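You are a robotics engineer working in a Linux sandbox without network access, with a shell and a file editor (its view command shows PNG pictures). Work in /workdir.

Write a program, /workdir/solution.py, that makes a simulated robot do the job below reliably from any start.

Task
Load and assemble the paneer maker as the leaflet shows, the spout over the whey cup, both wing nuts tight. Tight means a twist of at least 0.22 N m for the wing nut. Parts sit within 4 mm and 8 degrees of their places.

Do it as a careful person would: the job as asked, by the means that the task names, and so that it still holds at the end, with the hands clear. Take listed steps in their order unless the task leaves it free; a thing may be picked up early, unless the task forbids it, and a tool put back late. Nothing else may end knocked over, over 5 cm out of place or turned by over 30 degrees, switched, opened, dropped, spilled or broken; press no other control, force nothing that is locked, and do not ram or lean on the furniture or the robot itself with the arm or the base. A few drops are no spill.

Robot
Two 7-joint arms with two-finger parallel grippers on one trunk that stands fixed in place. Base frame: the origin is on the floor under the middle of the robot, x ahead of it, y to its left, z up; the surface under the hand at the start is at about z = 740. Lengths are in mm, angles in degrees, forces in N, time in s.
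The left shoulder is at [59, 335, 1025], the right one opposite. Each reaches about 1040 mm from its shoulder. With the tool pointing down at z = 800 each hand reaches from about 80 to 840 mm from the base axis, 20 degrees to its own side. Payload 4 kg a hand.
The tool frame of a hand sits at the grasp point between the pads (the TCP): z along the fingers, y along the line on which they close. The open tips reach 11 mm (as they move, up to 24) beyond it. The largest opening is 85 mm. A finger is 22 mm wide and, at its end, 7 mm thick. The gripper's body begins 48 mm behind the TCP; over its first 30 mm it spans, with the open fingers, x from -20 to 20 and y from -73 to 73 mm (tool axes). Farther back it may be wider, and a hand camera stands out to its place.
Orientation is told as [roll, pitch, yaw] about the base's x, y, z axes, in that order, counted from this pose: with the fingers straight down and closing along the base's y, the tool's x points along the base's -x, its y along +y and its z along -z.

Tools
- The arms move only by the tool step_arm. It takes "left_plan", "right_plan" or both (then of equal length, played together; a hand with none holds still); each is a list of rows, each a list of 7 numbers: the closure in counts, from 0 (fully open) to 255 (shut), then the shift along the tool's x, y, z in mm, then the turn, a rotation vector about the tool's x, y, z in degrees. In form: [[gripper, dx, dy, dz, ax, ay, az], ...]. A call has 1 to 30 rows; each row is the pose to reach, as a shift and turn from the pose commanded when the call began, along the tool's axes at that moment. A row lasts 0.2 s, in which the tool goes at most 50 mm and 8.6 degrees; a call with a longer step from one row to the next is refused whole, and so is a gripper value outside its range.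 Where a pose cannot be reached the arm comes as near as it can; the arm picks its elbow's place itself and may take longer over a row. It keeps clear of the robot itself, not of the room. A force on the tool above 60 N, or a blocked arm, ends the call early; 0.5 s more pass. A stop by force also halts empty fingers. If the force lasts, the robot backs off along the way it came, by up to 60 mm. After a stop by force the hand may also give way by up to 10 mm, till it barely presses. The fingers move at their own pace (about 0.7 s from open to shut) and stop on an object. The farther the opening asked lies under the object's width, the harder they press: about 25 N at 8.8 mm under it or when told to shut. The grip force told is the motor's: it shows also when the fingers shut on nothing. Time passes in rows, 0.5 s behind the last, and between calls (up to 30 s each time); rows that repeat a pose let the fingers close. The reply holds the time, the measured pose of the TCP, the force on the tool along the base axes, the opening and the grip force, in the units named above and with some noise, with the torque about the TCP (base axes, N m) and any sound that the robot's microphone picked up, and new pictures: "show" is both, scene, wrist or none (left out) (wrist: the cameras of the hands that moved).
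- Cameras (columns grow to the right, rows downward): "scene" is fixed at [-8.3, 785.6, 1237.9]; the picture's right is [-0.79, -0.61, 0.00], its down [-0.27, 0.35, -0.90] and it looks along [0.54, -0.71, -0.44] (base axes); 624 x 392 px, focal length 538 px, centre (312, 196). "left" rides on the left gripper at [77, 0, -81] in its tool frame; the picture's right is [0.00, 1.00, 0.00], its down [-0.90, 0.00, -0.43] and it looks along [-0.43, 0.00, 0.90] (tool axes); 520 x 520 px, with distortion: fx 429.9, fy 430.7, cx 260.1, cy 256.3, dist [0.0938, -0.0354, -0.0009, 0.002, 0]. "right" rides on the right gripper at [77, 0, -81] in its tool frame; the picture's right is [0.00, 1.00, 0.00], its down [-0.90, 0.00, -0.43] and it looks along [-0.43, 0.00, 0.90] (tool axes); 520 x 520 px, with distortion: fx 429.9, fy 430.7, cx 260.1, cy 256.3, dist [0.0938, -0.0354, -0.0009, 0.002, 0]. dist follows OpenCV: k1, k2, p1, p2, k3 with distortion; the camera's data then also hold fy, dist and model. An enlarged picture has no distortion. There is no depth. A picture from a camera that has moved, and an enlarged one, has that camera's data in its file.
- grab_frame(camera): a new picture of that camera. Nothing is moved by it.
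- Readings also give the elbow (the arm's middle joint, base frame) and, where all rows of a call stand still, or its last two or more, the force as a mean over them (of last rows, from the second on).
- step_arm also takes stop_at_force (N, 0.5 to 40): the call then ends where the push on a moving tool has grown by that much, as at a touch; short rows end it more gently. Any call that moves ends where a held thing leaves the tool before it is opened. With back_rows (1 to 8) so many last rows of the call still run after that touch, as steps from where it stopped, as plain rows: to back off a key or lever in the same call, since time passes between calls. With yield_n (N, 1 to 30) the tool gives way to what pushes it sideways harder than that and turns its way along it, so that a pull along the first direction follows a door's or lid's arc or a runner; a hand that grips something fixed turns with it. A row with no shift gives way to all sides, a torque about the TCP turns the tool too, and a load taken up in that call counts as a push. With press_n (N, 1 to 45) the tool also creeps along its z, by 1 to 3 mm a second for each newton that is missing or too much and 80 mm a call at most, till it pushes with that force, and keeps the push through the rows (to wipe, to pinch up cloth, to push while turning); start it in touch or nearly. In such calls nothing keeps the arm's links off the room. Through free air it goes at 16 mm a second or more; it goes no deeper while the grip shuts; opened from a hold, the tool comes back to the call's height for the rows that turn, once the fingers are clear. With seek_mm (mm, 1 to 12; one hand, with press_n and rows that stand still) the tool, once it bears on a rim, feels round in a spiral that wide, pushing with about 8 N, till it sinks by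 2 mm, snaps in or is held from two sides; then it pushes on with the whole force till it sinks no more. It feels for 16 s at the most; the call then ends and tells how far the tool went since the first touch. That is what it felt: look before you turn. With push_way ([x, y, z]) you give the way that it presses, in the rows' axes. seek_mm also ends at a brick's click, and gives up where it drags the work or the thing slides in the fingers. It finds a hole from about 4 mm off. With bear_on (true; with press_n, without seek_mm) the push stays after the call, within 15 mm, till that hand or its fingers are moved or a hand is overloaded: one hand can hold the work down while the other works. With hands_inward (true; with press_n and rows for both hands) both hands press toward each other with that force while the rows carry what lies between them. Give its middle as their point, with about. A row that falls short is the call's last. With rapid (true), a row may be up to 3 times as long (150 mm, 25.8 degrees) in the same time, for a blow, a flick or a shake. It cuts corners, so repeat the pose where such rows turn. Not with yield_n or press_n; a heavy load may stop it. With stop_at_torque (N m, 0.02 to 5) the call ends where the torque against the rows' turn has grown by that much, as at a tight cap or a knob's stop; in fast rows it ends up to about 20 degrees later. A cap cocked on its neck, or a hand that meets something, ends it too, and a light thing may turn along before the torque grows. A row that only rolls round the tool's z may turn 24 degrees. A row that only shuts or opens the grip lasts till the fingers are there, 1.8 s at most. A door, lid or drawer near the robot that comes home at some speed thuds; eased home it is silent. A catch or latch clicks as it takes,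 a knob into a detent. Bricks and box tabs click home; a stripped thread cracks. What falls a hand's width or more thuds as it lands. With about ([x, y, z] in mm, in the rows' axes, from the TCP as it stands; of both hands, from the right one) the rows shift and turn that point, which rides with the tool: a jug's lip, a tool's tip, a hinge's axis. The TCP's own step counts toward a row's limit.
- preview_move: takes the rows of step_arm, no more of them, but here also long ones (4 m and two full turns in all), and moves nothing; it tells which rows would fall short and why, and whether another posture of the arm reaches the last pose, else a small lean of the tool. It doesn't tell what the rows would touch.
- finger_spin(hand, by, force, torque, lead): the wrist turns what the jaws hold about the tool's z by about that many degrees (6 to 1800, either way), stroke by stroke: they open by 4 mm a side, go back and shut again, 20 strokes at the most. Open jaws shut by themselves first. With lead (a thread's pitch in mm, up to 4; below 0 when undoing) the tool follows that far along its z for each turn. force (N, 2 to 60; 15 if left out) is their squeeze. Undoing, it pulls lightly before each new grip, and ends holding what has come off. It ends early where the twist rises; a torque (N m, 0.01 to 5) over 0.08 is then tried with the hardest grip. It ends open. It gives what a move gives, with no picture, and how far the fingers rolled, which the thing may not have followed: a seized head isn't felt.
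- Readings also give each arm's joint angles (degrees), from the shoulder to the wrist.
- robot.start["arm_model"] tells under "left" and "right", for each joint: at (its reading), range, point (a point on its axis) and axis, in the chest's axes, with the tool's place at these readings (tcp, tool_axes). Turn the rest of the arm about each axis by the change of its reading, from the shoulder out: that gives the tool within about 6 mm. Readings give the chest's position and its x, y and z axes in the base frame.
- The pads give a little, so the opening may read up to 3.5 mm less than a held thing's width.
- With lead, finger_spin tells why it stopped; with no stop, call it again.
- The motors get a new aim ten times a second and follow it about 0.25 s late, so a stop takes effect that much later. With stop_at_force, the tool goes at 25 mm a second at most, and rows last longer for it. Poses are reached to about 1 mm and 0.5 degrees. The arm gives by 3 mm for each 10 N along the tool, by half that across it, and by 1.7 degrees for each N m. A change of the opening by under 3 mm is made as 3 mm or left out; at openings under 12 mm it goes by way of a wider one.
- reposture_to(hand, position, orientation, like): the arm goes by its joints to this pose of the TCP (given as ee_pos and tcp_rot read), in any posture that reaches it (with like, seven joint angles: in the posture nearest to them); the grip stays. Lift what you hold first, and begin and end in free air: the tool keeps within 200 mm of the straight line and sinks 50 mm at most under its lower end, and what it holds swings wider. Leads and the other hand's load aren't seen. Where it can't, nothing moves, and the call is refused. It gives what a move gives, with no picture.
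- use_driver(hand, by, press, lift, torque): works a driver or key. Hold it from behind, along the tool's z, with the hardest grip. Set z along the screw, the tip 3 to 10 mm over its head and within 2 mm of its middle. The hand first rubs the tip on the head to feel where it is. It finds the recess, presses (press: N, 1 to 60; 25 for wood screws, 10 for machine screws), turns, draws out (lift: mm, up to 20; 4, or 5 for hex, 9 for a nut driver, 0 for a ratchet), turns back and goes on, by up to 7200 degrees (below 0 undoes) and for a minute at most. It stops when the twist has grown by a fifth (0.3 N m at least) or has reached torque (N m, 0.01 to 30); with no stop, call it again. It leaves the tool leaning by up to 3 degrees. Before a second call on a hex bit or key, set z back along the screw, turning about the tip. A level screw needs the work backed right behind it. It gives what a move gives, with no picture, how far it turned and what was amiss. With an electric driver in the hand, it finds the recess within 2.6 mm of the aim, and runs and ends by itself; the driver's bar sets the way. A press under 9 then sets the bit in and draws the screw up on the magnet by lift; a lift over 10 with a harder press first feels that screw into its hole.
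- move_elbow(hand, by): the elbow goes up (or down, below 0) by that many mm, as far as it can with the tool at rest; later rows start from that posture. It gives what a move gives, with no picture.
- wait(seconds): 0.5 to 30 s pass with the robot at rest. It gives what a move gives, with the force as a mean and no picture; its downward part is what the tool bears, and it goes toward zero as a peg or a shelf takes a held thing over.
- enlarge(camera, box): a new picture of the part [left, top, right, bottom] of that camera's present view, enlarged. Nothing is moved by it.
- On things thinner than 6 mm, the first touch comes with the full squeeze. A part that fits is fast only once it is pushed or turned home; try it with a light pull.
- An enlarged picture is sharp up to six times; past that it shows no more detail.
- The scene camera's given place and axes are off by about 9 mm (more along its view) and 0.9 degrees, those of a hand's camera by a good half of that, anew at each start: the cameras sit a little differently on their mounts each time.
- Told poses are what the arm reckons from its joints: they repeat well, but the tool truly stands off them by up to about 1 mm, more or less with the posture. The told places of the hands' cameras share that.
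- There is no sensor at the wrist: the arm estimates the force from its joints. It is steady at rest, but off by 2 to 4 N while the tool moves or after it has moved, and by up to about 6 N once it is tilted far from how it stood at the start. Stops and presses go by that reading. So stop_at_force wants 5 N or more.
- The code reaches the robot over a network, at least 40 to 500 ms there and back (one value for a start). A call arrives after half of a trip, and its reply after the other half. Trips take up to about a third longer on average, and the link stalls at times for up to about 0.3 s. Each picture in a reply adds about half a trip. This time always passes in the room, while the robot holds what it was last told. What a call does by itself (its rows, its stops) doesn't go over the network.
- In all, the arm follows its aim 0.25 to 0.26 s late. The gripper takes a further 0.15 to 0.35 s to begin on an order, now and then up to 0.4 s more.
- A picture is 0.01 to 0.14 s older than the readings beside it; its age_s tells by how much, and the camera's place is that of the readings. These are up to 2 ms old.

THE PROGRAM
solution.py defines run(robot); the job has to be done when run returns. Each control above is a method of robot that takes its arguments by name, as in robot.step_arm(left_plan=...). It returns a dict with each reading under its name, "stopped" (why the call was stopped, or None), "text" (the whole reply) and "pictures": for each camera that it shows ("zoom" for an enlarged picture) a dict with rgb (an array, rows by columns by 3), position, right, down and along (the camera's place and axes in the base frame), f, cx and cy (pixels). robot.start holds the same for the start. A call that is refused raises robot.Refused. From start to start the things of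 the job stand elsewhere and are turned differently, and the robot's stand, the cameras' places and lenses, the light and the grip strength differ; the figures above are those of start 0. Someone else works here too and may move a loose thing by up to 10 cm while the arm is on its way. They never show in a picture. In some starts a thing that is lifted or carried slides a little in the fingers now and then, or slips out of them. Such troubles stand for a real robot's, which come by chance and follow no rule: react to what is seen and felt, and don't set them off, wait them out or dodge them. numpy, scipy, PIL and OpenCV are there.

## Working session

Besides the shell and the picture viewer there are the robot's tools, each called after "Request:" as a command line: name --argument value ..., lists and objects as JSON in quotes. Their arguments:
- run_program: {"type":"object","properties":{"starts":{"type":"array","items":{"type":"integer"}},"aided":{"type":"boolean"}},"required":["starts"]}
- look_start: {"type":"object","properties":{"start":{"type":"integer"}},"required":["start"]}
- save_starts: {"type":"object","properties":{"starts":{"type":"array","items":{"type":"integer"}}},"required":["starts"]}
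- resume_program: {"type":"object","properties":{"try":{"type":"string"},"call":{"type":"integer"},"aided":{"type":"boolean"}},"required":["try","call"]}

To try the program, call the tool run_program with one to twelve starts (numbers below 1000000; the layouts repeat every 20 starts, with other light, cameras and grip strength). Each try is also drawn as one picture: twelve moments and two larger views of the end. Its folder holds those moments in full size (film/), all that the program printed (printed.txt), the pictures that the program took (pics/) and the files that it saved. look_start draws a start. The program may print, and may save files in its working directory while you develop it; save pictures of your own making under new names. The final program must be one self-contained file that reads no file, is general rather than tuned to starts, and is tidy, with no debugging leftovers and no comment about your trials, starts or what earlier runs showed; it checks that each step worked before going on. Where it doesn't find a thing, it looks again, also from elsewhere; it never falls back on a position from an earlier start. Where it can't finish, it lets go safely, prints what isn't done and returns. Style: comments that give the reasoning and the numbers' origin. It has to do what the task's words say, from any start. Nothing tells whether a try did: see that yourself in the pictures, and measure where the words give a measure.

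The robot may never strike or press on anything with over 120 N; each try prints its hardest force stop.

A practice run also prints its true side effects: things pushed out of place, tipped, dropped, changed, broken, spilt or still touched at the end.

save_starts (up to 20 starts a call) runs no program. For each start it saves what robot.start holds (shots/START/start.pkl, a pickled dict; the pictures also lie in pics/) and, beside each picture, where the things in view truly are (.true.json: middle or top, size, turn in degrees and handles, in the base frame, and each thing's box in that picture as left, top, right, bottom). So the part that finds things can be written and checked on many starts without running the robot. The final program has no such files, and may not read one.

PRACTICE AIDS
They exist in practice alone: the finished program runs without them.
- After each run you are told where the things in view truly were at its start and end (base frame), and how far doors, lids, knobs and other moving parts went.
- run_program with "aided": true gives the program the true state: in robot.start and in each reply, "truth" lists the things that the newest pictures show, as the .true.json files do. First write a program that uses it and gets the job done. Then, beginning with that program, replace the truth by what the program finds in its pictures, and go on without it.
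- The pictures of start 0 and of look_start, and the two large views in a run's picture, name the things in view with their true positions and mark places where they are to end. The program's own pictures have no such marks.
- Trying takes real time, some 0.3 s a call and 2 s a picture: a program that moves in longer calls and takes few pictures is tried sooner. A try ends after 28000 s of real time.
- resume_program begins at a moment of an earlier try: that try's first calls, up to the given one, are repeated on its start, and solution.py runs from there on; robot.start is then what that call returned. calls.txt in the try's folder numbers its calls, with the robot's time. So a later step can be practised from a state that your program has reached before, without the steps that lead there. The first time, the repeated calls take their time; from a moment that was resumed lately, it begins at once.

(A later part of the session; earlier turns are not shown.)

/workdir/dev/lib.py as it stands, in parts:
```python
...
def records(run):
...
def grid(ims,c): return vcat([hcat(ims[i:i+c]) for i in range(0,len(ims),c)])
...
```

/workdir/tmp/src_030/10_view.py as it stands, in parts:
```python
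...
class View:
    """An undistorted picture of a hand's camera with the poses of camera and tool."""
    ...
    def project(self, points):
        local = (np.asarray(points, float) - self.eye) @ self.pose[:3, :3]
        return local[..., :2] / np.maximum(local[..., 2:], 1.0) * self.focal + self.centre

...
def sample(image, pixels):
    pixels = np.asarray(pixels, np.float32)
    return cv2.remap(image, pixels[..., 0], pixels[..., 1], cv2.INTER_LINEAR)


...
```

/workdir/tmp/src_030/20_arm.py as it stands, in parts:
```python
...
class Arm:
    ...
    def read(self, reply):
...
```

```bash
cd /workdir && cat src/15_search.py src/07_parts.py; cat dev/lib.py; ls runs/034_start90/pics | tail -50 | tr '\n' ' '
```

```text
# ---------------------------------------------------------------- finding things in a picture

# True things score 0.3 to 0.8, and grain or shadows that chance to fit stay under 0.2.
GLIMPSED, SEEN = 0.13, 0.22


def direction_maps(view, shape, cell):
    """For eight directions, how strong an edge there is in or beside each cell of the picture."""
    xx, xy, yy = np.moveaxis(view.edge_field(shape.outline_only), -1, 0)
    strength = (xx + yy) / (xx + yy + 9.0 ** 2)
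    angle = np.arctan2(2 * xy, xx - yy)
    window = np.ones((cell + cell // 2 | 1,) * 2, np.uint8)
    maps = np.array([cv2.dilate(strength * ramp(np.cos(angle - k * np.pi / 4), 0.5, 0.9), window)
                     [cell // 2::cell, cell // 2::cell] for k in range(8)])
    return maps - 0.8 * maps.mean(0)       # clutter has edges in all directions, and proves nothing


def search(shape, rests, floor, view, count, allowed):
    """The likeliest poses of a thing that lies at the floor's height, by sliding the edges of each of its
    resting poses over the picture. allowed tells for places in a view whether the thing can be there."""
    scale = view.scale_at(view.at_height((FRAME / 2, FRAME / 2), floor))
    cell = max(1, round(shape.step * scale))
    maps = direction_maps(view, shape, cell)
    size, rim = maps.shape[1], int(2 * shape.radius * scale / cell) + 2
    maps = np.pad(maps, ((0, 0), (rim, rim), (rim, rim)))
    pixels = np.dstack(np.meshgrid(*[np.arange(size) * cell + cell // 2] * 2))
    suits = cv2.resize(COLOURS[shape.colour](*np.moveaxis(view.tints, -1, 0)), (size, size), interpolation=cv2.INTER_AREA)
    suits = ramp(cv2.GaussianBlur(suits, (0, 0), 0.45 * shape.radius * scale / cell), 0.02, 0.15)
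    places = view.at_height(np.dstack(np.meshgrid(*[np.arange(4, FRAME, 8)] * 2)).reshape(-1, 2), floor + 8)
    suits *= cv2.resize(allowed(places, view).reshape(FRAME // 8, -1).astype(np.float32), (size, size))
    heights = [floor - carry(rest, shape.skin - shape.middle)[:, 2].min() for rest in rests]

    def resting(index, pixel):
        return shift(view.at_height(pixel, heights[index])) @ rests[index] @ shift(-shape.middle)

    # A thing looks different across a wide picture, so each tile of some 17 degrees gets its own edges.
    best, which = np.zeros((size, size), np.float32), np.zeros((size, size), int)
    cuts = np.linspace(0, size, int(np.ceil(FRAME / view.focal / 0.3)) + 1).astype(int)
    for (top, bottom), (left, right) in itertools.product(itertools.pairwise(cuts), repeat=2):
        tile = np.s_[top:bottom, left:right]
        if suits[tile].max() < 0.5:
            continue
        centre = np.average(pixels[tile].reshape(-1, 2), 0, suits[tile].ravel())
        for index in range(len(rests)):
            pose = resting(index, centre)
            points, ways = shape.edges(carry(inverse(pose), view.eye))
            start = view.project(carry(pose, points))
            along = unit(view.project(carry(pose, points + 0.1 * ways)) - start)
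            some = distinct(start, along, 1.5 * cell)
            doubled = 2 * np.arctan2(along[:, 1], along[:, 0])
            directions = np.round(doubled * 4 / np.pi + 4).astype(int) % 8
            offsets = np.round((start - centre) / cell).clip(-rim, rim).astype(int) + rim
            # The edges along the thing and those across it must both be there.
            lengthwise = np.cos(doubled - np.angle(np.exp(1j * doubled[some]).sum())) > 0
            score = 1.0
            for group in (some[lengthwise[some]], some[~lengthwise[some]]):
                group = group[::len(group) // 32 + 1]
                total = sum(maps[k, top + y:bottom + y, left + x:right + x]
                            for k, (x, y) in zip(directions[group].tolist(), offsets[group].tolist()))
                score = score * np.sqrt(np.maximum(total, 0) / max(len(group), 1))
            which[tile][score > best[tile]] = index
            best[tile] = np.maximum(best[tile], score)
    best *= suits
    found = []
    while len(found) < count and best.max() > 0.12:
        row, column = np.unravel_index(best.argmax(), best.shape)
        found.append(Thing(shape, resting(which[row, column], pixels[row, column]), float(best.max())))
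        cv2.circle(best, (int(column), int(row)), int(0.6 * shape.radius * scale / cell), 0, -1)
    return found


def colour_match(thing, view, others=()):
    """The share of the pixels under a thing that have its colour."""
    middle, radius = thing.middle, thing.shape.radius
    grid = np.dstack(np.meshgrid(*[np.linspace(-1, 1, 30)] * 2)).reshape(-1, 2)
    pixels = view.project(middle) + grid * radius * view.scale_at(middle)
    rays, distance = view.rays(pixels), length(middle - view.eye)
    back = inverse(thing.pose)
    hit = thing.shape.blocks(carry(back, view.eye + rays * (distance + 2 * radius)), carry(back, view.eye))
    hit &= view.shows(view.eye + rays * (distance - radius / 2), others)
    return float(COLOURS[thing.shape.colour](*sample(view.tints, pixels[None])[0][hit].T).mean()) if hit.any() else 0.0


def best_of(things):
    return max(things, key=lambda thing: thing.score)


def checked(thing, views, others, reach):
    """A thing fitted to those pictures that show it, and scored by its colour as well as its edges."""
    views = [view for view in views if view.shows(thing.skin[::3]).mean() > (0.6 if thing.shape in PARTS else 0.15)]
    if not views:
        return Thing(thing.shape, thing.pose)
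    if thing.shape in PARTS:
        thing = fit(thing, views, others, reach, (10, 10, 8, 20, 20, 20))
    else:      # base and boards stand level on the table
        thing = fit(Thing(thing.shape, shift(*thing.pose[:2, 3], TABLE) @ turn(heading(thing.pose[:, 0]) * EZ)),
                    views, others, reach, (15, 15, 0.05, 0.01, 0.01, 5))
    thing.score *= max(ramp(colour_match(thing, view, view.in_line(thing, others)), 0.1, 0.7) for view in views)
    return thing


def sightings(kind, rests, floor, views, others, allowed):
    """Things of a kind in the pictures, best first. Each is checked in all pictures of the same camera."""
    def in_sight(places, view):
        return allowed(places, view) & view.shows(places, others)

    found = [(thing, view.side) for view in views for thing in search(kind, rests, floor, view, kind.count + 1, in_sight)]
    found = [checked(thing, [view for view in views if view.side == side], others, 3 + 2 * kind.step)
             for thing, side in sorted(found, key=lambda pair: -pair[0].score)[:4 * kind.count + 3]]
    return sorted(found, key=lambda thing: -thing.score)


def spout_checked(dish, views, others):
    """The dish, turned till its spout fits: the rims fit at any heading, and outweigh it."""
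    poses = dish.pose @ np.array(headed(range(0, 360, 4)))
    spout = best_of(fit(Thing(SPOUT, pose), views, others, 3, (3, 0.5, 0.5, 0.5, 0.5, 3), pose[:3, :3]) for pose in poses)
    turned = heading(carry(inverse(dish.pose), spout.middle)) - heading(SPOUT.middle)
    return Thing(DISH, dish.pose @ turn(turned * EZ), dish.score * ramp(spout.score, 0.1, 0.2))


def recognise(guess, views, others):
    """The exact pose of a part in close pictures from two sides; afresh if the guess does not fit well."""
    kind = guess.shape
    found = [checked(guess, views, others, 4)]
    if found[0].score < 0.45 or kind is NUT:      # a nut has many poses that fit by half
        found += [checked(start, views, others, 4) for view in views
                  for start in search(kind, kind.rests + kind.spills, max(TABLE, guess.skin[:, 2].min()), view, 2,
                                      lambda places, view: view.shows(places))]
    if kind is BAR:      # its long edges fit anywhere along it
        found += [checked(Thing(BAR, best_of(found).pose @ shift(x, 0, 0)), views, others, 2.5) for x in range(-24, 25, 4)]
    seen = checked(checked(best_of(found), views, others, 2.5), views, others, 1.2)
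    lean = swing(seen.pose[:3, 2], EZ * np.sign(seen.pose[2, 2]))
    if length(lean) < 10:      # a small part's tilt is uncertain by some degrees, and most things lie flat
        flat = fit(Thing(kind, turned_about(seen.middle, lean) @ seen.pose), views, others, 2, (10, 10, 8, 0.01, 0.01, 20))
        if flat.score > 0.9 * fit(seen, views, others, 0, (1,) * 6).score:
            seen.pose = flat.pose
    return spout_checked(seen, views, others) if kind is DISH else seen


# ---------------------------------------------------------------- the paneer maker
# Sizes as measured on the parts. Each has its origin in the middle of its underside, z up.

TABLE, BOARD_THICKNESS = 740.0, 10.0
SLAB_TOP, PEDESTAL_TOP, SHOULDER_TOP, POST_TOP = 20.0, 50.0, 138.0, 212.0
PEDESTAL_AT, RING_AT = np.array([0.0, 25.0]), np.array([0.0, -58.0])
POSTS_AT = np.array([[80.0, 25.0], [-80.0, 25.0]])
PINS_AT = 49.8 * level([45, 135, 225, 315])[:, :2]      # round the dish
DISH_FLOOR, THREAD = 3.5, 27.0      # the floor's thickness, and the length of a post's thread
HUB_RADIUS = 7.7
WING = np.array([(7.3, 3), (14, 3.8), (19.8, 11.5), (19.3, 17.6), (17.2, 19.7), (12.6, 19.4), (7.3, 11)])


def leaning(*rings):
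    """Orientations of a round part: for each (tilt, count), so many directions of that tilt."""
    return [turn(tilt * way) for tilt, count in rings for way in level(np.arange(count) * 360 / count)]


def headed(headings, firsts=(np.eye(4),)):
    return [turn(a * EZ) @ first for first in firsts for a in headings]


ALL_ROUND = np.array(headed(np.arange(0, 360, 7.5)))
EITHER_WAY = np.array(headed((0, 180)))
ONE_WAY = np.array(headed((0,)))


class Kind(Shape):
    """A kind of thing. rests: the orientations in which it is laid out, flat or propped on a board's edge.
    spills: those that it can have after a fall. twins: the turns after which it looks the same."""

    def __init__(self, name, count, colour, solids, rests, spills=(), twins=ALL_ROUND, either_end_up=False):
        super().__init__(*solids, outline_only=colour == "red")
        self.name, self.count, self.colour, self.rests, self.spills = name, count, colour, rests, list(spills)
        self.twins, self.either_end_up = twins, either_end_up


BASE = Kind("base", 1, "wood",
            [box((-105, 105), (-95, 95), (0, SLAB_TOP)),
             Tube(53.8, SLAB_TOP, PEDESTAL_TOP, bevel=0.6, at=PEDESTAL_AT),
             Tube(25.5, SLAB_TOP, SLAB_TOP + 6, bore=22.6, at=RING_AT),
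             *[Tube(2.6, PEDESTAL_TOP, PEDESTAL_TOP + 8.5, at=PEDESTAL_AT + at) for at in PINS_AT],
             *[Tube(7, SLAB_TOP, SHOULDER_TOP, at=at) for at in POSTS_AT],
             *[Tube(4, SHOULDER_TOP, POST_TOP, bevel=1, at=at) for at in POSTS_AT]],
            headed(range(0, 360, 5)))
CURD_BOARD = Kind("curd board", 1, "green", [box((-140, 140), (-125, 125), (0, BOARD_THICKNESS))],
                  headed(range(-24, 25, 3)))
SPRING_BOARD = Kind("spring board", 1, "wood",
                    [*CURD_BOARD.solids, *[Tube(3.3, BOARD_THICKNESS, 22, at=(-100, y)) for y in (30, 85)]],
                    CURD_BOARD.rests)
CUP = Kind("whey cup", 1, "steel", [Tube(20.5, 0.5, 24.5, bore=18.9), Tube(20, 0, 2)],
           leaning((0, 1), (18, 8)), leaning((40, 12), (90, 24), (180, 1)))
DISH = Kind("drip dish", 1, "steel",
            [Tube(46, 0, 15.5, bore=43.4), Tube(43.4, 0, DISH_FLOOR), box((-8, 8), (-68, -45), (0, DISH_FLOOR)),
             box((-9.8, -8), (-68, -45), (0, 11)), box((8, 9.8), (-68, -45), (0, 11))],
            headed(range(0, 360, 12), leaning((0, 1), (12, 4))), headed(range(0, 360, 12), leaning((24, 6))), ONE_WAY)
DISC = Kind("drain disc", 2, "blue", [Tube(26.8, 0, 8)],
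            leaning((0, 1), (18, 8)), leaning((40, 12), (65, 16)), either_end_up=True)
CAKE = Kind("cake of curd", 2, "white", [Tube(25.7, 0, 15.5)],
            DISC.rests, leaning((40, 12), (65, 16), (90, 13)), either_end_up=True)
HOOP = Kind("cheese hoop", 1, "white", [Tube(31, 0, 62, bore=27.9, bore_bevel=0.9)],
            leaning((0, 1), (10, 6), (20, 12)), leaning((75, 24), (90, 25)), either_end_up=True)
FOLLOWER = Kind("follower", 1, "yellow", [Tube(26.8, 0, 8, bevel=0.6), Tube(13, 8, 26), Tube(24.8, 26, 36, bevel=0.6)],
                HOOP.rests, leaning((40, 12), (90, 24), (180, 1)))
BAR = Kind("press bar", 1, "wood",
           [box((-100, 100), (-16, 16), (0, 14)), *[Tube(4.95, 0, 14, at=(x, 0)) for x, _ in POSTS_AT]],
           headed(range(0, 180, 4)), headed(range(0, 360, 4), [turn(8 * EY), turn(20 * EY), turn(90 * EX)]),
           EITHER_WAY, either_end_up=True)
SEAT = Kind("spring seat", 2, "black", [Tube(13, 0, 8, bore=4.6, bore_bevel=0.8)],
            leaning((0, 1), (25, 8), (42, 12), (60, 16)), leaning((90, 9)), either_end_up=True)
SPRING = Kind("press spring", 2, "red", [Tube(8.3, 0, 30, bevel=1.3)],
              leaning((0, 1), (25, 6), (65, 12), (90, 15)), either_end_up=True)
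WASHER = Kind("thick washer", 2, "brass", [Tube(11.5, 0, 5, bore=4.6, bore_bevel=0.5)],
              SEAT.rests, SEAT.spills, either_end_up=True)
NUT = Kind("wing nut", 2, "steel",
           [Tube(HUB_RADIUS, 0, 11.5, bore=4.2, bore_bevel=0.8),
            *[Prism(WING, -1.8, 1.8, side @ turn(90 * EX)) for side in EITHER_WAY]],
           headed(range(0, 180, 12)) + headed(range(0, 360, 12), [turn(90 * EX)]),
           headed(range(0, 180, 15), leaning((25, 6)))
           + headed(range(0, 360, 15), [tilt @ turn(90 * EX) for tilt in leaning((25, 6))] + [turn(45 * EX)]),
           EITHER_WAY)
LAID_OUT = {CURD_BOARD: [DISH, HOOP, FOLLOWER, DISC, CAKE], SPRING_BOARD: [BAR, CUP, SPRING, SEAT, WASHER, NUT]}
PARTS = LAID_OUT[CURD_BOARD] + LAID_OUT[SPRING_BOARD]

RING = Shape(Tube(25.5, 0, 6, bore=22.6))
PINS = Shape(*[Tube(2.6, 0, 8.5, at=at) for at in PINS_AT])
SPOUT = Shape(*DISH.solids[2:])
POST_TIP = Shape(Tube(4, -THREAD, 0, bevel=1))
LEAFLET = Shape(box((-222, 222), (0, 312), (-3, 0)))
WALL = Shape(box((-1500, 1500), (-500, 0), (0, 2500)))
TABLE_TOP = Thing(Shape(box((0, 1500), (-1500, 1500), (-50, 0))), shift(0, 0, TABLE))
import glob,pickle,os,re,sys,json,time
exec(''.join(open(f).read() for f in sorted(glob.glob('/workdir/src/*.py'))))
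np.set_printoptions(suppress=True,precision=2,linewidth=170)
def records(run):
    out=[]
    with open(run+'/views.pkl','rb') as f:
        while True:
            try: out.append(pickle.load(f))
            except EOFError: break
    files=[f for f in sorted(glob.glob(run+'/pics/*.png'),key=lambda f:int(os.path.basename(f).split('_')[0])) if not os.path.basename(f).startswith('000')]
    if len(files)!=len(out): print('count',len(files),len(out))
    for r,f in zip(out,files): r['file']=f
    return out
def states(run): return {i:(n,s) for i,n,s in map(eval,open(run+'/states.txt'))}
def run_of(i): return glob.glob(f'/workdir/runs/00[678]_start{i}')[0]
@functools.cache
def _recs(run): return {r['n']:r for r in records(run)},states(run)[min(states(run))][1]['cal']
def view(run,n):
    R,cal=_recs(run);r=R[n];o,e,_=cal[r['cam']=='right']
    return View(dict(r['pic'],rgb=cv2.imread(r['file'])[:,:,::-1]),r['cam'],r['w'],np.array(o),np.array(e))
exec(open('/workdir/dev/tr.py').read())
def _plan(j,p,pl,ws):
    P=next(filter(None,j.plans(p,pl,ws)),None)
    if not P: raise Setback('noway')
    return P
Job.plan=_plan
class Fake:
    start=pickle.load(open('/workdir/shots/0/start.pkl','rb'))
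def job_at(run,i):
    j=Job(Fake);_restore(j,states(run)[i][1]);return j
def truth_of(i): return json.load(open(f'/workdir/shots/{i%20}/pics/000_scene.true.json'))['things']
def plane_pic(v,T,xr,yr,k,step=10):
    xs=np.arange(xr[0],xr[1],1/k);ys=np.arange(yr[1],yr[0],-1/k)
    P=np.dstack([*np.meshgrid(xs,ys),np.zeros((len(ys),len(xs)))]);uv=v.project(carry(T,P)).astype('f4')
    im=cv2.remap(v.rgb[:,:,::-1],uv[...,0],uv[...,1],cv2.INTER_CUBIC)
    for x in range(int(np.ceil(xr[0]/step))*step,xr[1],step):
        for y in range(int(np.ceil(yr[0]/step))*step,yr[1],step):
            cv2.circle(im,(int((x-xr[0])*k),int((yr[1]-y)*k)),1,(255,255,0),-1)
        if x%(2*step)==0:cv2.putText(im,str(x),(int((x-xr[0])*k)-8,10),0,.35,(0,255,255))
    for y in range(int(np.ceil(yr[0]/step))*step,yr[1],step): cv2.putText(im,str(y),(0,int((yr[1]-y)*k)+3),0,.35,(0,255,255))
    return im
def hcat(ims):
    H=max(i.shape[0] for i in ims);return np.hstack([cv2.copyMakeBorder(i,0,H-i.shape[0],0,4,0) for i in ims])
def vcat(ims):
    W=max(i.shape[1] for i in ims);return np.vstack([cv2.copyMakeBorder(i,0,4,0,W-i.shape[1],0) for i in ims])
def grid(ims,c): return vcat([hcat(ims[i:i+c]) for i in range(0,len(ims),c)])
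def events(run,what):
    return [(int(m.group(1)),m.group(2)) for m in re.finditer(r'^\[(\d+) t\d+ c\d+\] ('+what+r'.*)$',open(run+'/out.txt').read(),re.M)]
def views_before(run,n,k):
    R,_=_recs(run);return [view(run,m) for m in sorted(m for m in R if m<=n)[-k:]]
def pose_at(run,n):
    L=[l for l in open(run+'/calls_full.txt') if 'ee_pos' in l and int(l.split()[1])<=n][-1]
    g=lambda k:eval(re.search(k+r': (\[[^\]]*\]|[-\d.]+)',L).group(1))
    P=shift(g('ee_pos'));P[:3,:3]=Rotation.from_euler('xyz',g('tcp_rot'),degrees=True).as_matrix()
    return P@FINGERS_DOWN,g('gripper_width'),np.array(g('joint angles'))
def vec(l,key): return np.array(re.search(re.escape(key)+r' \[([^\]]*)\]',l).group(1).split(),float)
def examined(run,n):
    l=[l for m,l in events(run,'examine') if m==n][0];K=[k for k in PARTS if k.name in l][0]
    m=np.array(re.search(r'\[([^\]]*)\]',l).group(1).split(),float);V=views_before(run,n,2)
    c=best_of(checked(Thing(K,shift(m)@r@shift(-K.middle)),V,[],3) for r in K.rests+K.spills[::3])
    return right_way_up(checked(checked(c,V,[],2.5),V,[],1.2))
def why_route(w,end):
    def parts(p):
        o=round(w.opening);T=w.bench.things()
        return min((round(t.gap([x]),1),n,getattr(x.shape,'name','wall' if x is w.wall else 'other')) for n,t in zip(('fing','body','arm','load'),(Thing(fingers(o),p),Thing(hand_body(o),p),w.forearm(p),*w.load(p))) for x in T)
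    print('start',parts(w.aim),'end',parts(end),end[:3,3],w.posture(end)[0].round(),'lee %.0f'%w.leeway(end)[0])
    for h in(890,995,1100):
        c=[w.aim,w.raised(w.aim,h),w.raised(end,h),end]
        print(h,[min(map(parts,L)) if (L:=w.way(a,b,40)) else 'lee %.0f'%w.leeway(between(a,b,40)).min() for a,b in itertools.pairwise(c)])
def replay(run,step,n):
    j=job_at(run,step);p=examined(run,n);b=j.bench
    b.loose=[t for t in b.loose if t not in sorted((t for t in b.loose if t.shape is p.shape),key=lambda t:length(t.middle-p.middle))[:1]]+[p];j.worker=j.nearest_worker(p.middle)
    return j,p
068_zoom.json 068_zoom.png 072_zoom.json 072_zoom.png 074_zoom.json 074_zoom.png 076_zoom.json 076_zoom.png 079_zoom.json 079_zoom.png 082_zoom.json 082_zoom.png 084_zoom.json 084_zoom.png 087_zoom.json 087_zoom.png 089_zoom.json 089_zoom.png 092_zoom.json 092_zoom.png 095_zoom.json 095_zoom.png 097_zoom.json 097_zoom.png 099_zoom.json 099_zoom.png 103_zoom.json 103_zoom.png 105_zoom.json 105_zoom.png 107_zoom.json 107_zoom.png 109_zoom.json 109_zoom.png 113_zoom.json 113_zoom.png 115_zoom.json 115_zoom.png 117_zoom.json 117_zoom.png 120_zoom.json 120_zoom.png 123_zoom.json 123_zoom.png 125_zoom.json 125_zoom.png 128_zoom.json 128_zoom.png 130_zoom.json 130_zoom.png 
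```

```bash
cd /workdir && cat src/10_view.py; cat tmp/row.py
```

```text
# ---------------------------------------------------------------- pictures

FOCAL, FRAME = 430.0, 520     # pixels, of a hand's camera


def in_frame(tool, points):
    """Which points the camera has well inside its picture at this tool pose."""
    local = carry(inverse(tool @ MOUNT), points)
    return (FOCAL * np.abs(local[:, :2]) < (FRAME / 2 - 20) * local[:, 2:]).all(1)


class View:
    """An undistorted picture of a hand's camera with the poses of camera and tool."""

    def __init__(self, picture, side, opening, offset, error):
        """offset: how far the told camera stands off the told tool's frame.
        error: how the camera truly sits on its mount, as a shift and a turn."""
        self.told = np.eye(4)
        self.told[:3] = np.column_stack([picture[k] for k in ("right", "down", "along", "position")])
        self.told[:3, 3] -= offset
        self.tool = self.told @ inverse(MOUNT)
        self.pose = self.told @ shift(error[:3]) @ turn(error[3:])
        self.eye = self.pose[:3, 3]
        self.side = side
        self.screens = [Thing(fingers(round(opening)), self.tool)]
        self.focal = float(picture["f"])
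        self.centre = np.array([picture["cx"], picture["cy"]]) - 0.5     # told from the pixels' corner
        self.rgb = np.ascontiguousarray(picture["rgb"], np.uint8)

    def project(self, points):
        local = (np.asarray(points, float) - self.eye) @ self.pose[:3, :3]
        return local[..., :2] / np.maximum(local[..., 2:], 1.0) * self.focal + self.centre

    def rays(self, pixels):
        flat = (np.asarray(pixels, float) - self.centre) / self.focal
        return unit(np.concatenate([flat, np.ones_like(flat[..., :1])], -1) @ self.pose[:3, :3].T)

    def at_height(self, pixels, z):
        rays = self.rays(pixels)
        return self.eye + rays * (z - self.eye[2]) / np.minimum(rays[..., 2:], -1e-3)

    def scale_at(self, point):
        """Pixels to the millimetre at this point."""
        return self.focal / max((point - self.eye) @ self.pose[:3, 2], 1.0)

    @property
    @functools.lru_cache(10)
    def tints(self):
        """Logarithms of red to green, of blue to green and of the brightness to the picture's median."""
        r, g, b = np.moveaxis(np.log(cv2.GaussianBlur(self.rgb.astype(np.float32), (0, 0), 0.8) + 8), -1, 0)
        return np.dstack([r - g, b - g, g - np.median(g[:340])])

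    @functools.lru_cache(10)
    def edge_field(self, outline_only):
        """The colour gradient's products xx, xy, yy; a step of one per cent in brightness gives 1.
        A spring is all edges, so it is matched by the outline round its red coils."""
        picture = self.red_hulls() if outline_only else self.rgb
        smooth = cv2.GaussianBlur(np.log(picture.astype(np.float32) + 30), (0, 0), 1.1)
        gx, gy = (cv2.Sobel(smooth, -1, *order, scale=36) for order in ((1, 0), (0, 1)))
        return np.dstack([(gx * gx).mean(2), (gx * gy).mean(2), (gy * gy).mean(2)])

    def red_hulls(self):
        red = (COLOURS["red"](*np.moveaxis(self.tints, -1, 0)) > 0.5).astype(np.uint8)
        gap = int(self.focal / 110) | 1       # bridges the gaps between the coils
        red = cv2.morphologyEx(red, cv2.MORPH_CLOSE, np.ones((gap, gap), np.uint8))
        hulls = np.zeros_like(self.rgb)
        for contour in cv2.findContours(red, cv2.RETR_EXTERNAL, cv2.CHAIN_APPROX_SIMPLE)[0]:
            cv2.fillConvexPoly(hulls, cv2.convexHull(contour), (20, 20, 20))
        return hulls

    def shows(self, points, others=()):
        """Which points are in the picture, hidden neither by the fingers nor by other things."""
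        pixels = self.project(points)
        shown = ((pixels > 2) & (pixels < FRAME - 3)).all(-1)
        for thing in (*self.screens, *others):
            shown &= ~thing.blocks(points, self.eye)
        return shown

    def in_line(self, thing, others):
        """Those of the others that may hide some of a thing."""
        def spans(one):
            return np.degrees(np.arcsin(min(1.0, (one.shape.radius + 5) / length(one.middle - self.eye))))
        return [other for other in others if other is not thing
                and angle_between(other.middle - self.eye, thing.middle - self.eye) < spans(other) + spans(thing)]


def ramp(x, zero, one):
    return np.clip((x - zero) / (one - zero), 0, 1)


# How well tints suit a colour, from 0 to 1. The bounds are wide, as the cameras' casts differ.
COLOURS = dict(
    red=lambda r, b, light: ramp(r + 0.6 * b, 0.45, 0.75),
    green=lambda r, b, light: ramp(r, -0.1, -0.25) * ramp(b, -0.1, -0.25),
    blue=lambda r, b, light: ramp(b, 0.08, 0.2),
    yellow=lambda r, b, light: ramp(b, -0.25, -0.5) * ramp(r, -0.05, 0.05),
    brass=lambda r, b, light: np.maximum(ramp(b + r, -0.2, -0.45), ramp(light, 0.3, 0.5)) * ramp(r, -0.1, 0),
    wood=lambda r, b, light: ramp(r, 0.05, 0.2),
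    white=lambda r, b, light: ramp(b, -0.55, -0.35) * ramp(b, 0.2, 0.1) * ramp(light, -0.6, -0.2),
    black=lambda r, b, light: ramp(light, 0.3, 0) * ramp(b, -0.8, -0.5) * ramp(r, 0.5, 0.3),
    steel=lambda r, b, light: ramp(b, -0.6, -0.3) * ramp(b, 0.25, 0.15) * ramp(np.abs(r), 0.35, 0.2))


def sample(image, pixels):
    pixels = np.asarray(pixels, np.float32)
    return cv2.remap(image, pixels[..., 0], pixels[..., 1], cv2.INTER_LINEAR)


# ---------------------------------------------------------------- fitting shapes to pictures

def distinct(pixels, along, spacing):
    """The indices of edge points, less those that fall on top of others."""
    keys = np.round(np.column_stack([pixels / spacing, np.abs(along[:, 0])])).astype(int) @ (1 << 24, 2, 1)
    return np.sort(np.unique(keys, return_index=True)[1])


def edge_matches(shape, pose, view, reach, others):
    """For each visible edge point: how it moves across itself with the pose (mm per mm or degree, about the
    shape's middle), the offsets (mm) and strengths (0 to 1) of the edges near it, and its direction."""
    points, ways = shape.edges(carry(inverse(pose), view.eye))
    points, ways = carry(pose, points), ways @ pose[:3, :3].T
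    across = np.cross(ways, unit(points - view.eye))
    pixels = view.project(points)
    along = unit(view.project(points + 0.1 * ways) - pixels)
    keep = np.flatnonzero(view.shows(points, others) & (np.linalg.norm(across, axis=1) > 0.3))
    if not len(keep):
        return np.zeros((0, 6)), np.zeros((0, 4)), np.zeros((0, 4)), np.zeros((0, 2))
    keep = keep[distinct(pixels[keep], along[keep], max(2.0, 0.4 * shape.step * view.scale_at(points[0])))]
    points, across, pixels, along = points[keep], unit(across[keep]), pixels[keep], along[keep]
    normal = along[:, ::-1] * [-1, 1]
    scale = 10 * ((view.project(points + 0.1 * across) - pixels) * normal).sum(1)
    span = int(reach * np.abs(scale).mean()) + 4
    steps = np.arange(-span, span + 1)
    probes = pixels[:, None] + steps[:, None] * normal[:, None]
    xx, xy, yy = np.moveaxis(sample(view.edge_field(shape.outline_only), probes), -1, 0)
    nx, ny = normal.T[:, :, None]
    square = xx * nx * nx + 2 * xy * nx * ny + yy * ny * ny
    slope = np.sqrt(np.maximum(square - 4 * (xx + yy - square), 0))     # only edges that run the same way
    before, here, after = slope[:, :-2], slope[:, 1:-1], slope[:, 2:]
    peaks = here * (here >= before) * (here > after)
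    places = steps[1:-1] + (after - before) / (2 * np.maximum(2 * here - before - after, 1e-6)) * (peaks > 0)
    best = np.argsort(-peaks, 1)[:, :4]
    peaks, places = np.take_along_axis(peaks, best, 1), np.take_along_axis(places, best, 1)
    motion = np.hstack([across, np.radians(np.cross(points - carry(pose, shape.middle), across))])
    return motion, places / scale[:, None], peaks ** 2 / (peaks ** 2 + 7.0 ** 2), along     # grain gives about 2


def fit(thing, views, others, reach, spread, axes=np.eye(3)):
    """The thing, moved till its edges lie on those of the pictures; the search narrows from reach (mm).

    spread says how far the pose may be off, along and about the axes. The score is the share of the
    visible edges that the pictures bear out. Edges of one direction alone score nothing."""
    shape, pose = thing.shape, thing.pose
    blockers = [view.in_line(thing, others) for view in views]
    finest = max(0.7 if shape.outline_only else 0.2, 0.8 / max(view.scale_at(thing.middle) for view in views))
    frame = np.kron(np.eye(2), axes)
    stiffness = frame @ np.diag(1 / np.square(spread, dtype=float)) @ frame.T
    gone = np.zeros(6)
    widest = max(reach / 2, finest)
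    for width in np.r_[np.geomspace(widest, finest, int(2 + 2 * np.log(widest / finest))), finest]:
        motion, places, strength, along = map(np.concatenate, zip(*[
            edge_matches(shape, pose, view, 2.2 * width, some) for view, some in zip(views, blockers)]))
        if len(motion) < 12:
            return Thing(shape, thing.pose)
        change, rows = np.zeros(6), np.arange(len(motion))
        for _ in range(4):
            weights = strength * np.exp(-0.5 * ((places - (motion @ change)[:, None]) / width) ** 2)
            nearest = weights.argmax(1)
            # Neighbouring points err alike, so all of them count as thirty.
            weighted = motion.T * weights[rows, nearest] * 30 / (len(motion) * width ** 2)
            change = np.linalg.solve(weighted @ motion + stiffness, weighted @ places[rows, nearest] - stiffness @ gone)
        gone += change
        pose = shift(change[:3]) @ turned_about(carry(pose, shape.middle), change[3:]) @ pose
    borne_out, wanted = (abs(np.linalg.det(along.T * w @ along)) for w in (weights.max(1), 1))
    return Thing(shape, pose, float(np.sqrt(borne_out / (wanted + 1e-6))))
import sys,cv2,numpy as np,glob
H,W=int(sys.argv[1]),int(sys.argv[2]);rows=[[]]
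for a in sys.argv[3:]:
    r,n,*w=a.split(':');f=sorted(glob.glob('/workdir/runs/%s/d%04d_%s*.jpg'%(r.replace('_','_start'),int(n),w[0] if w else '')))[-1];i=cv2.imread(f);i=cv2.resize(i,(round(i.shape[1]*H/i.shape[0]),H),interpolation=cv2.INTER_AREA)[:,:W]
    if sum(x.shape[1] for x in rows[-1])+i.shape[1]>W: rows.append([])
    rows[-1].append(i)
cv2.imwrite('/workdir/tmp/m.png',np.vstack([cv2.copyMakeBorder(np.hstack(r),0,0,0,W-sum(x.shape[1] for x in r),0) for r in rows]))
```

```bash
cd /workdir && export OMP_NUM_THREADS=1 OPENBLAS_NUM_THREADS=1 && cat > tmp/q1.py <<'E'
exec(open('/workdir/dev/lib.py').read())
run='/workdir/runs/034_start90'
R=records(run)
rs=[r for r in R if r['n']<=54 and r['cam']=='right'][-4:]
ims=[]
for r in rs:
    v=View(dict(r['pic'],rgb=cv2.imread(r['file'])[:,:,::-1]),r['cam'],r['w'],np.zeros(3),np.zeros(6))
    ims.append(cv2.resize(v.rgb[:,:,::-1],(390,390)))
    p=v.project(np.array([[650,-280,750.],[600,-220,750],[480,-400,740]]))
    print(r['n'],sample(v.tints,p[None])[0])
ims.append(cv2.resize(cv2.imread(run+'/pics/000_left.png'),(390,390)))
ims.append(cv2.resize(cv2.imread(run+'/pics/000_scene.png'),(390,245)))
cv2.imwrite('tmp/m.png',grid(ims,3))
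E
python tmp/q1.py
```

```text
47 [[ 0.02 -0.28  0.02]
 [-0.16 -0.03 -0.14]
 [ 0.    0.    0.  ]]
49 [[ 0.02 -0.3   0.03]
 [-0.14 -0.01  0.02]
 [ 0.    0.    0.  ]]
51 [[-0.06 -0.14  0.42]
 [-0.1  -0.01  0.45]
 [ 0.02 -0.28  0.14]]
53 [[-0.01 -0.22  0.17]
 [-0.05 -0.01  0.28]
 [ 0.   -0.25  0.03]]
```

View /workdir/tmp/m.png

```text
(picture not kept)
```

```bash
cd /workdir && cat src/30_calib.py; grep -n "View(" src/*.py dev/*.py | cut -c1-200; sed -n 1,32p dev/tr.py | cut -c1-330
```

```text
# ---------------------------------------------------------------- calibration

CLEAR_HEIGHT = 1060.0     # TCP height that clears posts (212 over the table) and leaflet (275)


def aimed_at(target, direction, distance, roll):
    """The tool pose whose camera looks at the target along a direction."""
    camera = turn(swing(-EZ, direction)) @ turn(roll * EZ) @ FINGERS_DOWN @ turn(90 * EZ)
    camera[:3, 3] = target - distance * unit(direction)
    return camera @ inverse(MOUNT)


def match_features(views, least):
    """Image directions (points, views, 2) of the features that at least so many views share; NaN: unseen."""
    sift, matcher = cv2.SIFT_create(1200, enable_precise_upscale=True), cv2.BFMatcher()
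    pixels, marks = [], []
    for view in views:
        keys, described = sift.detectAndCompute(cv2.cvtColor(view.rgb, cv2.COLOR_RGB2GRAY), None)
        pixels.append(np.array([key.pt for key in keys]))
        marks.append(described)
    tracks = {}
    for i, j in itertools.combinations(range(len(views)), 2):
        if min(len(pixels[i]), len(pixels[j])) < 2:
            continue
        for best, second in matcher.knnMatch(marks[i], marks[j], k=2):
            if best.distance > 0.7 * second.distance:
                continue
            a, b = (i, best.queryIdx), (j, best.trainIdx)
            across = unit(np.cross(views[i].rays(pixels[i][a[1]]), views[j].rays(pixels[j][b[1]])))
            if abs(across @ (views[i].eye - views[j].eye)) < 25:     # true rays pass close by each other
                joined = tracks.get(a, frozenset([a])) | tracks.get(b, frozenset([b]))
                tracks.update(dict.fromkeys(joined, joined))
    tracks = [t for t in set(tracks.values()) if len(t) == len(dict(t)) >= least]
    seen = np.full((len(tracks), len(views), 2), np.nan)
    for row, track in zip(seen, tracks):
        for i, k in track:
            row[i] = (pixels[i][k] - views[i].centre) / views[i].focal
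    return seen


def adjust_camera(views, least):
    """Bundle adjustment. Returns the error of the camera's told place, and the features' places."""
    seen = match_features(views, least)
    told = np.array([view.told for view in views])
    # The mount is off by some 5 mm and 0.5 degrees; single poses by a twentieth of that.
    spread = np.r_[[5.0] * 3, [0.5] * 3, ([0.2] * 3 + [0.03] * 3) * len(views)]

    def misses(x):
        shown = ~np.isnan(seen[..., 0])
        cameras = told @ np.array([shift(e[:3]) @ turn(e[3:]) for e in x[:6] + x[6:].reshape(-1, 6)])
        axes, eyes = cameras[:, :3, :3], cameras[:, :3, 3]
        flat = np.nan_to_num(seen)
        rays = unit(np.einsum("vij,nvj->nvi", axes, np.dstack([flat, np.ones(shown.shape)])))
        across = (np.eye(3) - rays[..., None] * rays[..., None, :]) * shown[..., None, None]
        points = np.linalg.solve(across.sum(1) + 1e-9 * np.eye(3), np.einsum("nvij,vj->ni", across, eyes)[..., None])[..., 0]
        local = np.einsum("vji,nvj->nvi", axes, points[:, None] - eyes)
        return FOCAL * (local[..., :2] / local[..., 2:] - flat) * shown[..., None], points

    x = np.zeros(len(spread))
    for limit in (30, 3, 1, 0.6):      # pixels; good features miss by 0.2
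        if len(seen) >= 20:
            seen = seen[np.abs(misses(x)[0]).max((1, 2)) < limit]
        if len(seen) < 20:
            raise Setback("too few features to calibrate the camera")
        shown = ~np.isnan(seen)
        x = least_squares(lambda x: np.r_[misses(x)[0][shown] / 0.3, x / spread], x,
                          x_scale=spread, loss="soft_l1", f_scale=3, max_nfev=12).x
    return x[:6], misses(x)[1]


def calibration_poses(arm, target, count):
    """Reachable poses high over the work that look at the target in the most different ways."""
    outward = heading(target - arm.shoulder * [1, 0.5, 1])
    poses = np.array([aimed_at(target, level(outward + side) - np.tan(np.radians(down)) * EZ, distance, roll)
                      for side, down, distance, roll in itertools.product(
                          (-36, -18, 0, 18, 36), (30, 45, 60), (380, 460), range(0, 360, 20))])
    joints = arm.posture(poses)
    poses = poses[(arm.leeway(poses) > 0) & (poses[:, 2, 3] > CLEAR_HEIGHT) & (np.abs(joints[:, 4]) < 100)
                  & (arm.sign * poses[:, 1, 3] > -150) & (joints[:, 0] < 55)]
    if len(poses) < count:
        raise Setback("the leaflet is out of sight")
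    apart = np.linalg.norm(poses[:, None, :3, :3] - poses[None, :, :3, :3], axis=(2, 3))
    apart += np.linalg.norm(poses[:, None, :3, 3] - poses[None, :, :3, 3], axis=2) / 200
    chosen = [int(apart.sum(1).argmax())]
    while len(chosen) < count:
        chosen.append(int(apart[chosen].min(0).argmax()))
    return sorted(poses[chosen], key=lambda pose: arm.posture(pose)[0, 6])


def calibrate(arm):
    """Find how the camera sits on the hand, from the leaflet's print. Returns points of the leaflet."""
    views, offsets = [], []

    def look_from(poses):
        for pose in poses:
            if arm.reposture(pose):
                told = arm.pose[:3, 3]
                views.append(arm.look())
                offsets.append(views[-1].tool[:3, 3] - told)

    # Two looks across the table show roughly where the leaflet stands.
    look_from(shift(520, arm.sign * y, 1120) @ turn(-arm.sign * y / 10 * EZ) @ turn(-25 * EY)
              @ FINGERS_DOWN @ turn(-arm.sign * 30 * EZ) for y in (190, 90))
    look_from(calibration_poses(arm, np.median(adjust_camera(views, 2)[1], 0), 6)[::-1])
    arm.camera_error, points = adjust_camera(views, 3)
    arm.camera_offset = np.mean(offsets, 0)
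    return points


def leaflet_from(points):
    """The leaflet, from points of its print: it lies in their plane and stands on the table."""
    points = points[points[:, 2] > TABLE + 25]
    trios = points[np.random.default_rng(0).integers(len(points), size=(200, 3))]
    normals = unit(np.cross(trios[:, 1] - trios[:, 0], trios[:, 2] - trios[:, 0]))
    near = np.abs(normals @ points.T - (normals * trios[:, 0]).sum(1, keepdims=True)) < 3
    points = points[near[(near.sum(1) * normals.any(1)).argmax()]]
    middle = points.mean(0)
    normal = np.linalg.svd(points - middle, full_matrices=False)[2][2]
    normal *= np.sign(normal[2])
    right = unit(np.cross(EZ, normal))
    up = np.cross(normal, right)
    pose = shift(middle + right * np.percentile((points - middle) @ right, (1, 99)).mean()
                 + up * (TABLE - middle[2]) / up[2])
    pose[:3, :3] = np.column_stack([right, up, normal])
    return Thing(LEAFLET, pose)
src/20_arm.py:193:        view = View(picture, self.side, self.opening, self.camera_offset, self.camera_error)
dev/lib.py:20:    return View(dict(r['pic'],rgb=cv2.imread(r['file'])[:,:,::-1]),r['cam'],r['w'],np.array(o),np.array(e))

# ======== DEV trace
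import sys,traceback,os
_R=[None];_n=[0]
def _draw(v,things,text=''):
    im=np.ascontiguousarray(v.rgb[:,:,::-1])
    for t in things:
        P,_=t.shape.edges(carry(inverse(t.pose),v.eye));P=carry(t.pose,P)
        for u in v.project(P):
            if (abs(u)<3000).all(): cv2.circle(im,tuple((u*16).astype(int)),18,(255,0,255),-1,cv2.LINE_AA,4)
    cv2.putText(im,text,(3,20),0,.7,(0,255,255),2);return im
def _save(name,views,things,text=''):
    cv2.imwrite('d%04d_%s.jpg'%(_R[0].n,name),np.hstack([_draw(v,things,'%d %s %s'%(_R[0].n,name,text)) for v in views]),[1,85])
def _t(t): return '%s s=%.2f %s tilt %.0f'%(getattr(t.shape,'name','tip'),t.score,t.middle.round(1),tilt_of(t.pose))
def _state(j):
    b=j.bench;f=lambda t:(getattr(t.shape,'name','leaflet'),t.pose.tolist(),t.score)
    return dict(cal=[(w.camera_offset.tolist(),w.camera_error.tolist(),w.closure) for w in j.workers],worker=j.workers.index(j.worker),leaflet=f(b.leaflet),base=f(b.base),boards=[f(t) for t in b.boards],loose=[f(t) for t in b.loose],fitted={PLACES.index(p):f(t) for p,t in b.fitted.items()})
def _restore(j,s):
    K={k.name:k for k in PARTS+[BASE,CURD_BOARD,SPRING_BOARD]};K['leaflet']=LEAFLET
    g=lambda x:Thing(K[x[0]],np.array(x[1]),x[2]);b=j.bench
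    for w,c in zip(j.workers,s['cal']): w.camera_offset,w.camera_error,w.closure=np.array(c[0]),np.array(c[1]),c[2]
    j.worker=j.workers[s['worker']];b.leaflet=g(s['leaflet']);b.base=g(s['base']);b.boards=[g(x) for x in s['boards']];b.loose=[g(x) for x in s['loose']];b.fitted={PLACES[int(i)]:g(x) for i,x in s['fitted'].items()}
    b.place_wall()
    b.marks={p:Thing(p.kind,b.goal(p)) for p in(AT_RING,AT_PINS)}
def trace(what,v):
    R=_R[0]
    if R is None: return
    s=v.get('self');P=lambda *a:print('[%d t%.0f c%.0f]'%(R.n,R.t,time.process_time()),what,*a)
    if what=='fixture': P(*[_t(t) for t in v['found'][:2]])
    elif what=='survey':
        P(v['middle'].round());[print('    ',_t(t),'gap %.1f'%t.gap(s.bench.firm)) for t in s.bench.loose if t.shape in v['kinds']];_save('survey',v['views'],s.bench.loose+s.bench.boards)
    elif what=='examine': t=v['seen'];P(_t(t),'moved',t.middle-v['part'].middle,'gap %.1f'%t.gap(s.bench.firm));_save(what,v['views'],[t],'%.2f'%t.score)
```

```bash
cd /workdir && grep -n "=====" runs/034_start88/out.txt | tail -2; sed -n '/===== 15/,$p' runs/034_start88/out.txt | cut -c1-220 | head -60; grep survey runs/034_start88/out.txt | head -2 | cut -c1-900
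```

```text
191:[459 t964 c62] step ===== 15 wing nut
207:[502 t1057 c73] step ===== 16 wing nut
[459 t964 c62] step ===== 15 wing nut
[463 t973 c63] examine wing nut s=0.51 [ 393.9 -317.   756.8] tilt 91 moved [ 0.86 -0.34  0.67] gap -0.7
[463 t973 c69] plan right cost 1.4 ASIDE side13 H [-0.3  8.5 19.9] lean 90 tilts 7 12 sweep 6.0
[466 t986 c70] pregrasp s=0.70 [-0.04  0.32  0.01] q [ 45.  47.  68. 119. -49.  60.  38.]
[468 t992 c70] grip left 0.0 w 17.7 g 15.2 miss [ 0.4  -0.15 -0.24] F [ 0.5 -2.1 -1.1]
[471 t999 c70] hold wing nut s=0.44 d [-0.25  0.    0.  ] r [-0.06 -0.06  0.19]
[473 t1004 c70] lower (0, 0) left 0.0 of 2 miss [ 0.39 -0.05  0.23] F [ 2.5 -0.5  0.5] 
[480 t1014 c71] examine wing nut s=0.57 [ 379.4 -147.6  756.8] tilt 90 moved [ 1.14 -0.33 -0.93] gap -0.9
[480 t1014 c72] plan right cost 13.1 direct  H [-5.51  0.   19.08] lean 75 tilts 22 75 sweep 4.0
[483 t1024 c72] pregrasp s=0.58 [0.28 0.33 0.01] q [ 75.  35.  35. 122.   5.  29. 132.]
[485 t1029 c72] grip left 0.0 w 39.5 g 25.6 miss [-0.69  0.    0.49] F [0.9 0.4 0.3]
[491 t1040 c72] hold wing nut s=0.54 d [ 0.5  -0.25 -1.24] r [ 4.69  2.56 -3.61]
[491 t1040 c72] goal s= 0.67 d(tool) [-0.56  0.61 -0.01] q [ 15.  53.  20.  84. -79. 101. 140.]
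[493 t1045 c72] lower (0, 0) left 0.0 of 9.0 miss [-0.08  0.59  1.31] F [ 0.8 -1.4 -0.2] 
[502 t1057 c72] base right s=0.53 [428.57  -1.63 740.  ] moved [-0.38  0.27 -0.  ] 0.01
[502 t1057 c73] inspect wing nut s=0.63 off [-0.17 -0.48 -0.01] tilt 0.0
[502 t1057 c73] step ===== 16 wing nut
[506 t1067 c74] examine wing nut s=0.50 [ 316.  -353.1  747.9] tilt 91 moved [-1.92 -0.65 -3.98] gap 0.1
[506 t1067 c78] plan right cost 0.6 DRAG [-24.75  24.75   0.  ] tilt 30
[516 t1094 c79] examine wing nut s=0.57 [ 311.7 -346.9  745.9] tilt 126 moved [ 20.49 -18.55  -1.97] gap -1.6
[516 t1094 c80] plan right cost 0.6 DRAG [-19.32   5.18   0.  ] tilt 30
[529 t1129 c81] examine wing nut s=0.26 [ 299.8 -343.7  756.3] tilt 22 moved [ 7.46 -2.05 10.36] gap 4.3
Trying again: the wing nut is not where it seemed to be.
[541 t1139 c92] survey [ 292. -342.  746.]
     wing nut s=0.23 [ 300.4 -343.1  757. ] tilt 20 gap 5.1
[545 t1159 c93] examine wing nut s=0.34 [ 300.7 -344.   757.7] tilt 3 moved [ 0.22 -0.87  0.74] gap 7.5
Trying again: the wing nut is not where it seemed to be.
[557 t1169 c111] survey [ 468. -258.  751.]
     wing nut s=0.24 [431.4 -56.7 770.9] tilt 108 gap -1.8
[561 t1195 c112] examine wing nut s=0.20 [431.6 -56.7 768. ] tilt 108 moved [ 0.25 -0.08 -2.89] gap -1.8
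Trying again: the wing nut is not where it seemed to be.
[573 t1205 c141] survey [431. -57. 771.]
     wing nut s=0.35 [415.7 -44.  765. ] tilt 107 gap -3.6
[577 t1243 c142] examine wing nut s=0.20 [425.2 -70.9 759.9] tilt 119 moved [  9.56 -26.91  -5.17] gap -9.9
Trying again: the wing nut is not where it seemed to be.
[592 t1262 c153] survey [479. 330. 745.]
     wing nut s=0.15 [659.  185.4 754.8] tilt 73 gap -1.3
[605 t1287 c165] survey [ 466. -410.  753.]
     wing nut s=0.15 [659.  185.4 754.8] tilt 73 gap -1.3
[618 t1312 c175] survey [481. 480. 743.]
     wing nut s=0.15 [659.  185.4 754.8] tilt 73 gap -1.3
[631 t1336 c189] survey [ 618. -260.  751.]
     wing nut s=0.17 [ 689.7 -210.1  751.4] tilt 77 gap -1.5
[644 t1363 c200] survey [629. 330. 745.]
     wing nut s=0.17 [ 689.7 -210.1  751.4] tilt 77 gap -1.5
[649 t1387 c201] examine wing nut s=0.13 [ 688.1 -208.5  740.9] tilt 50 moved [ -1.55   1.59 -10.57] gap -11.3
Trying again: the wing nut is not where it seemed to be.
[661 t1397 c215] survey [ 690. -210.  751.]
     wing nut s=0.24 [ 849.5 -140.1  752.7] tilt 104 gap -1.8
[665 t1420 c216] examine wing nut s=0.18 [ 853.  -141.1  750.9] tilt 94 moved [ 3.42 -1.06 -1.89] gap -3.0
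Trying again: the wing nut is not where it seemed to be.
[677 t1430 c228] survey [ 850. -140.  753.]
Trying again: no wing nut is to be seen.
[689 t1452 c240] survey [ 850. -140.  753.]
     wing nut s=0.42 [676.9  32.8 757.3] tilt 71 gap -1.4
[693 t1474 c241] examine wing nut s=0.25 [683.9  64.  756.4] tilt 79 moved [ 7.   31.23 -0.83] gap -1.5
Trying again: the wing nut is not where it seemed to be.
[705 t1483 c256] survey [677.  33. 757.]
     wing nut s=0.16 [471.   12.5 802.5] tilt 93 gap -1.5
[717 t1509 c272] survey [ 468. -260.  751.]
[58 t170 c17] survey [476. 329. 745.]
[71 t185 c28] survey [ 468. -259.  751.]
```

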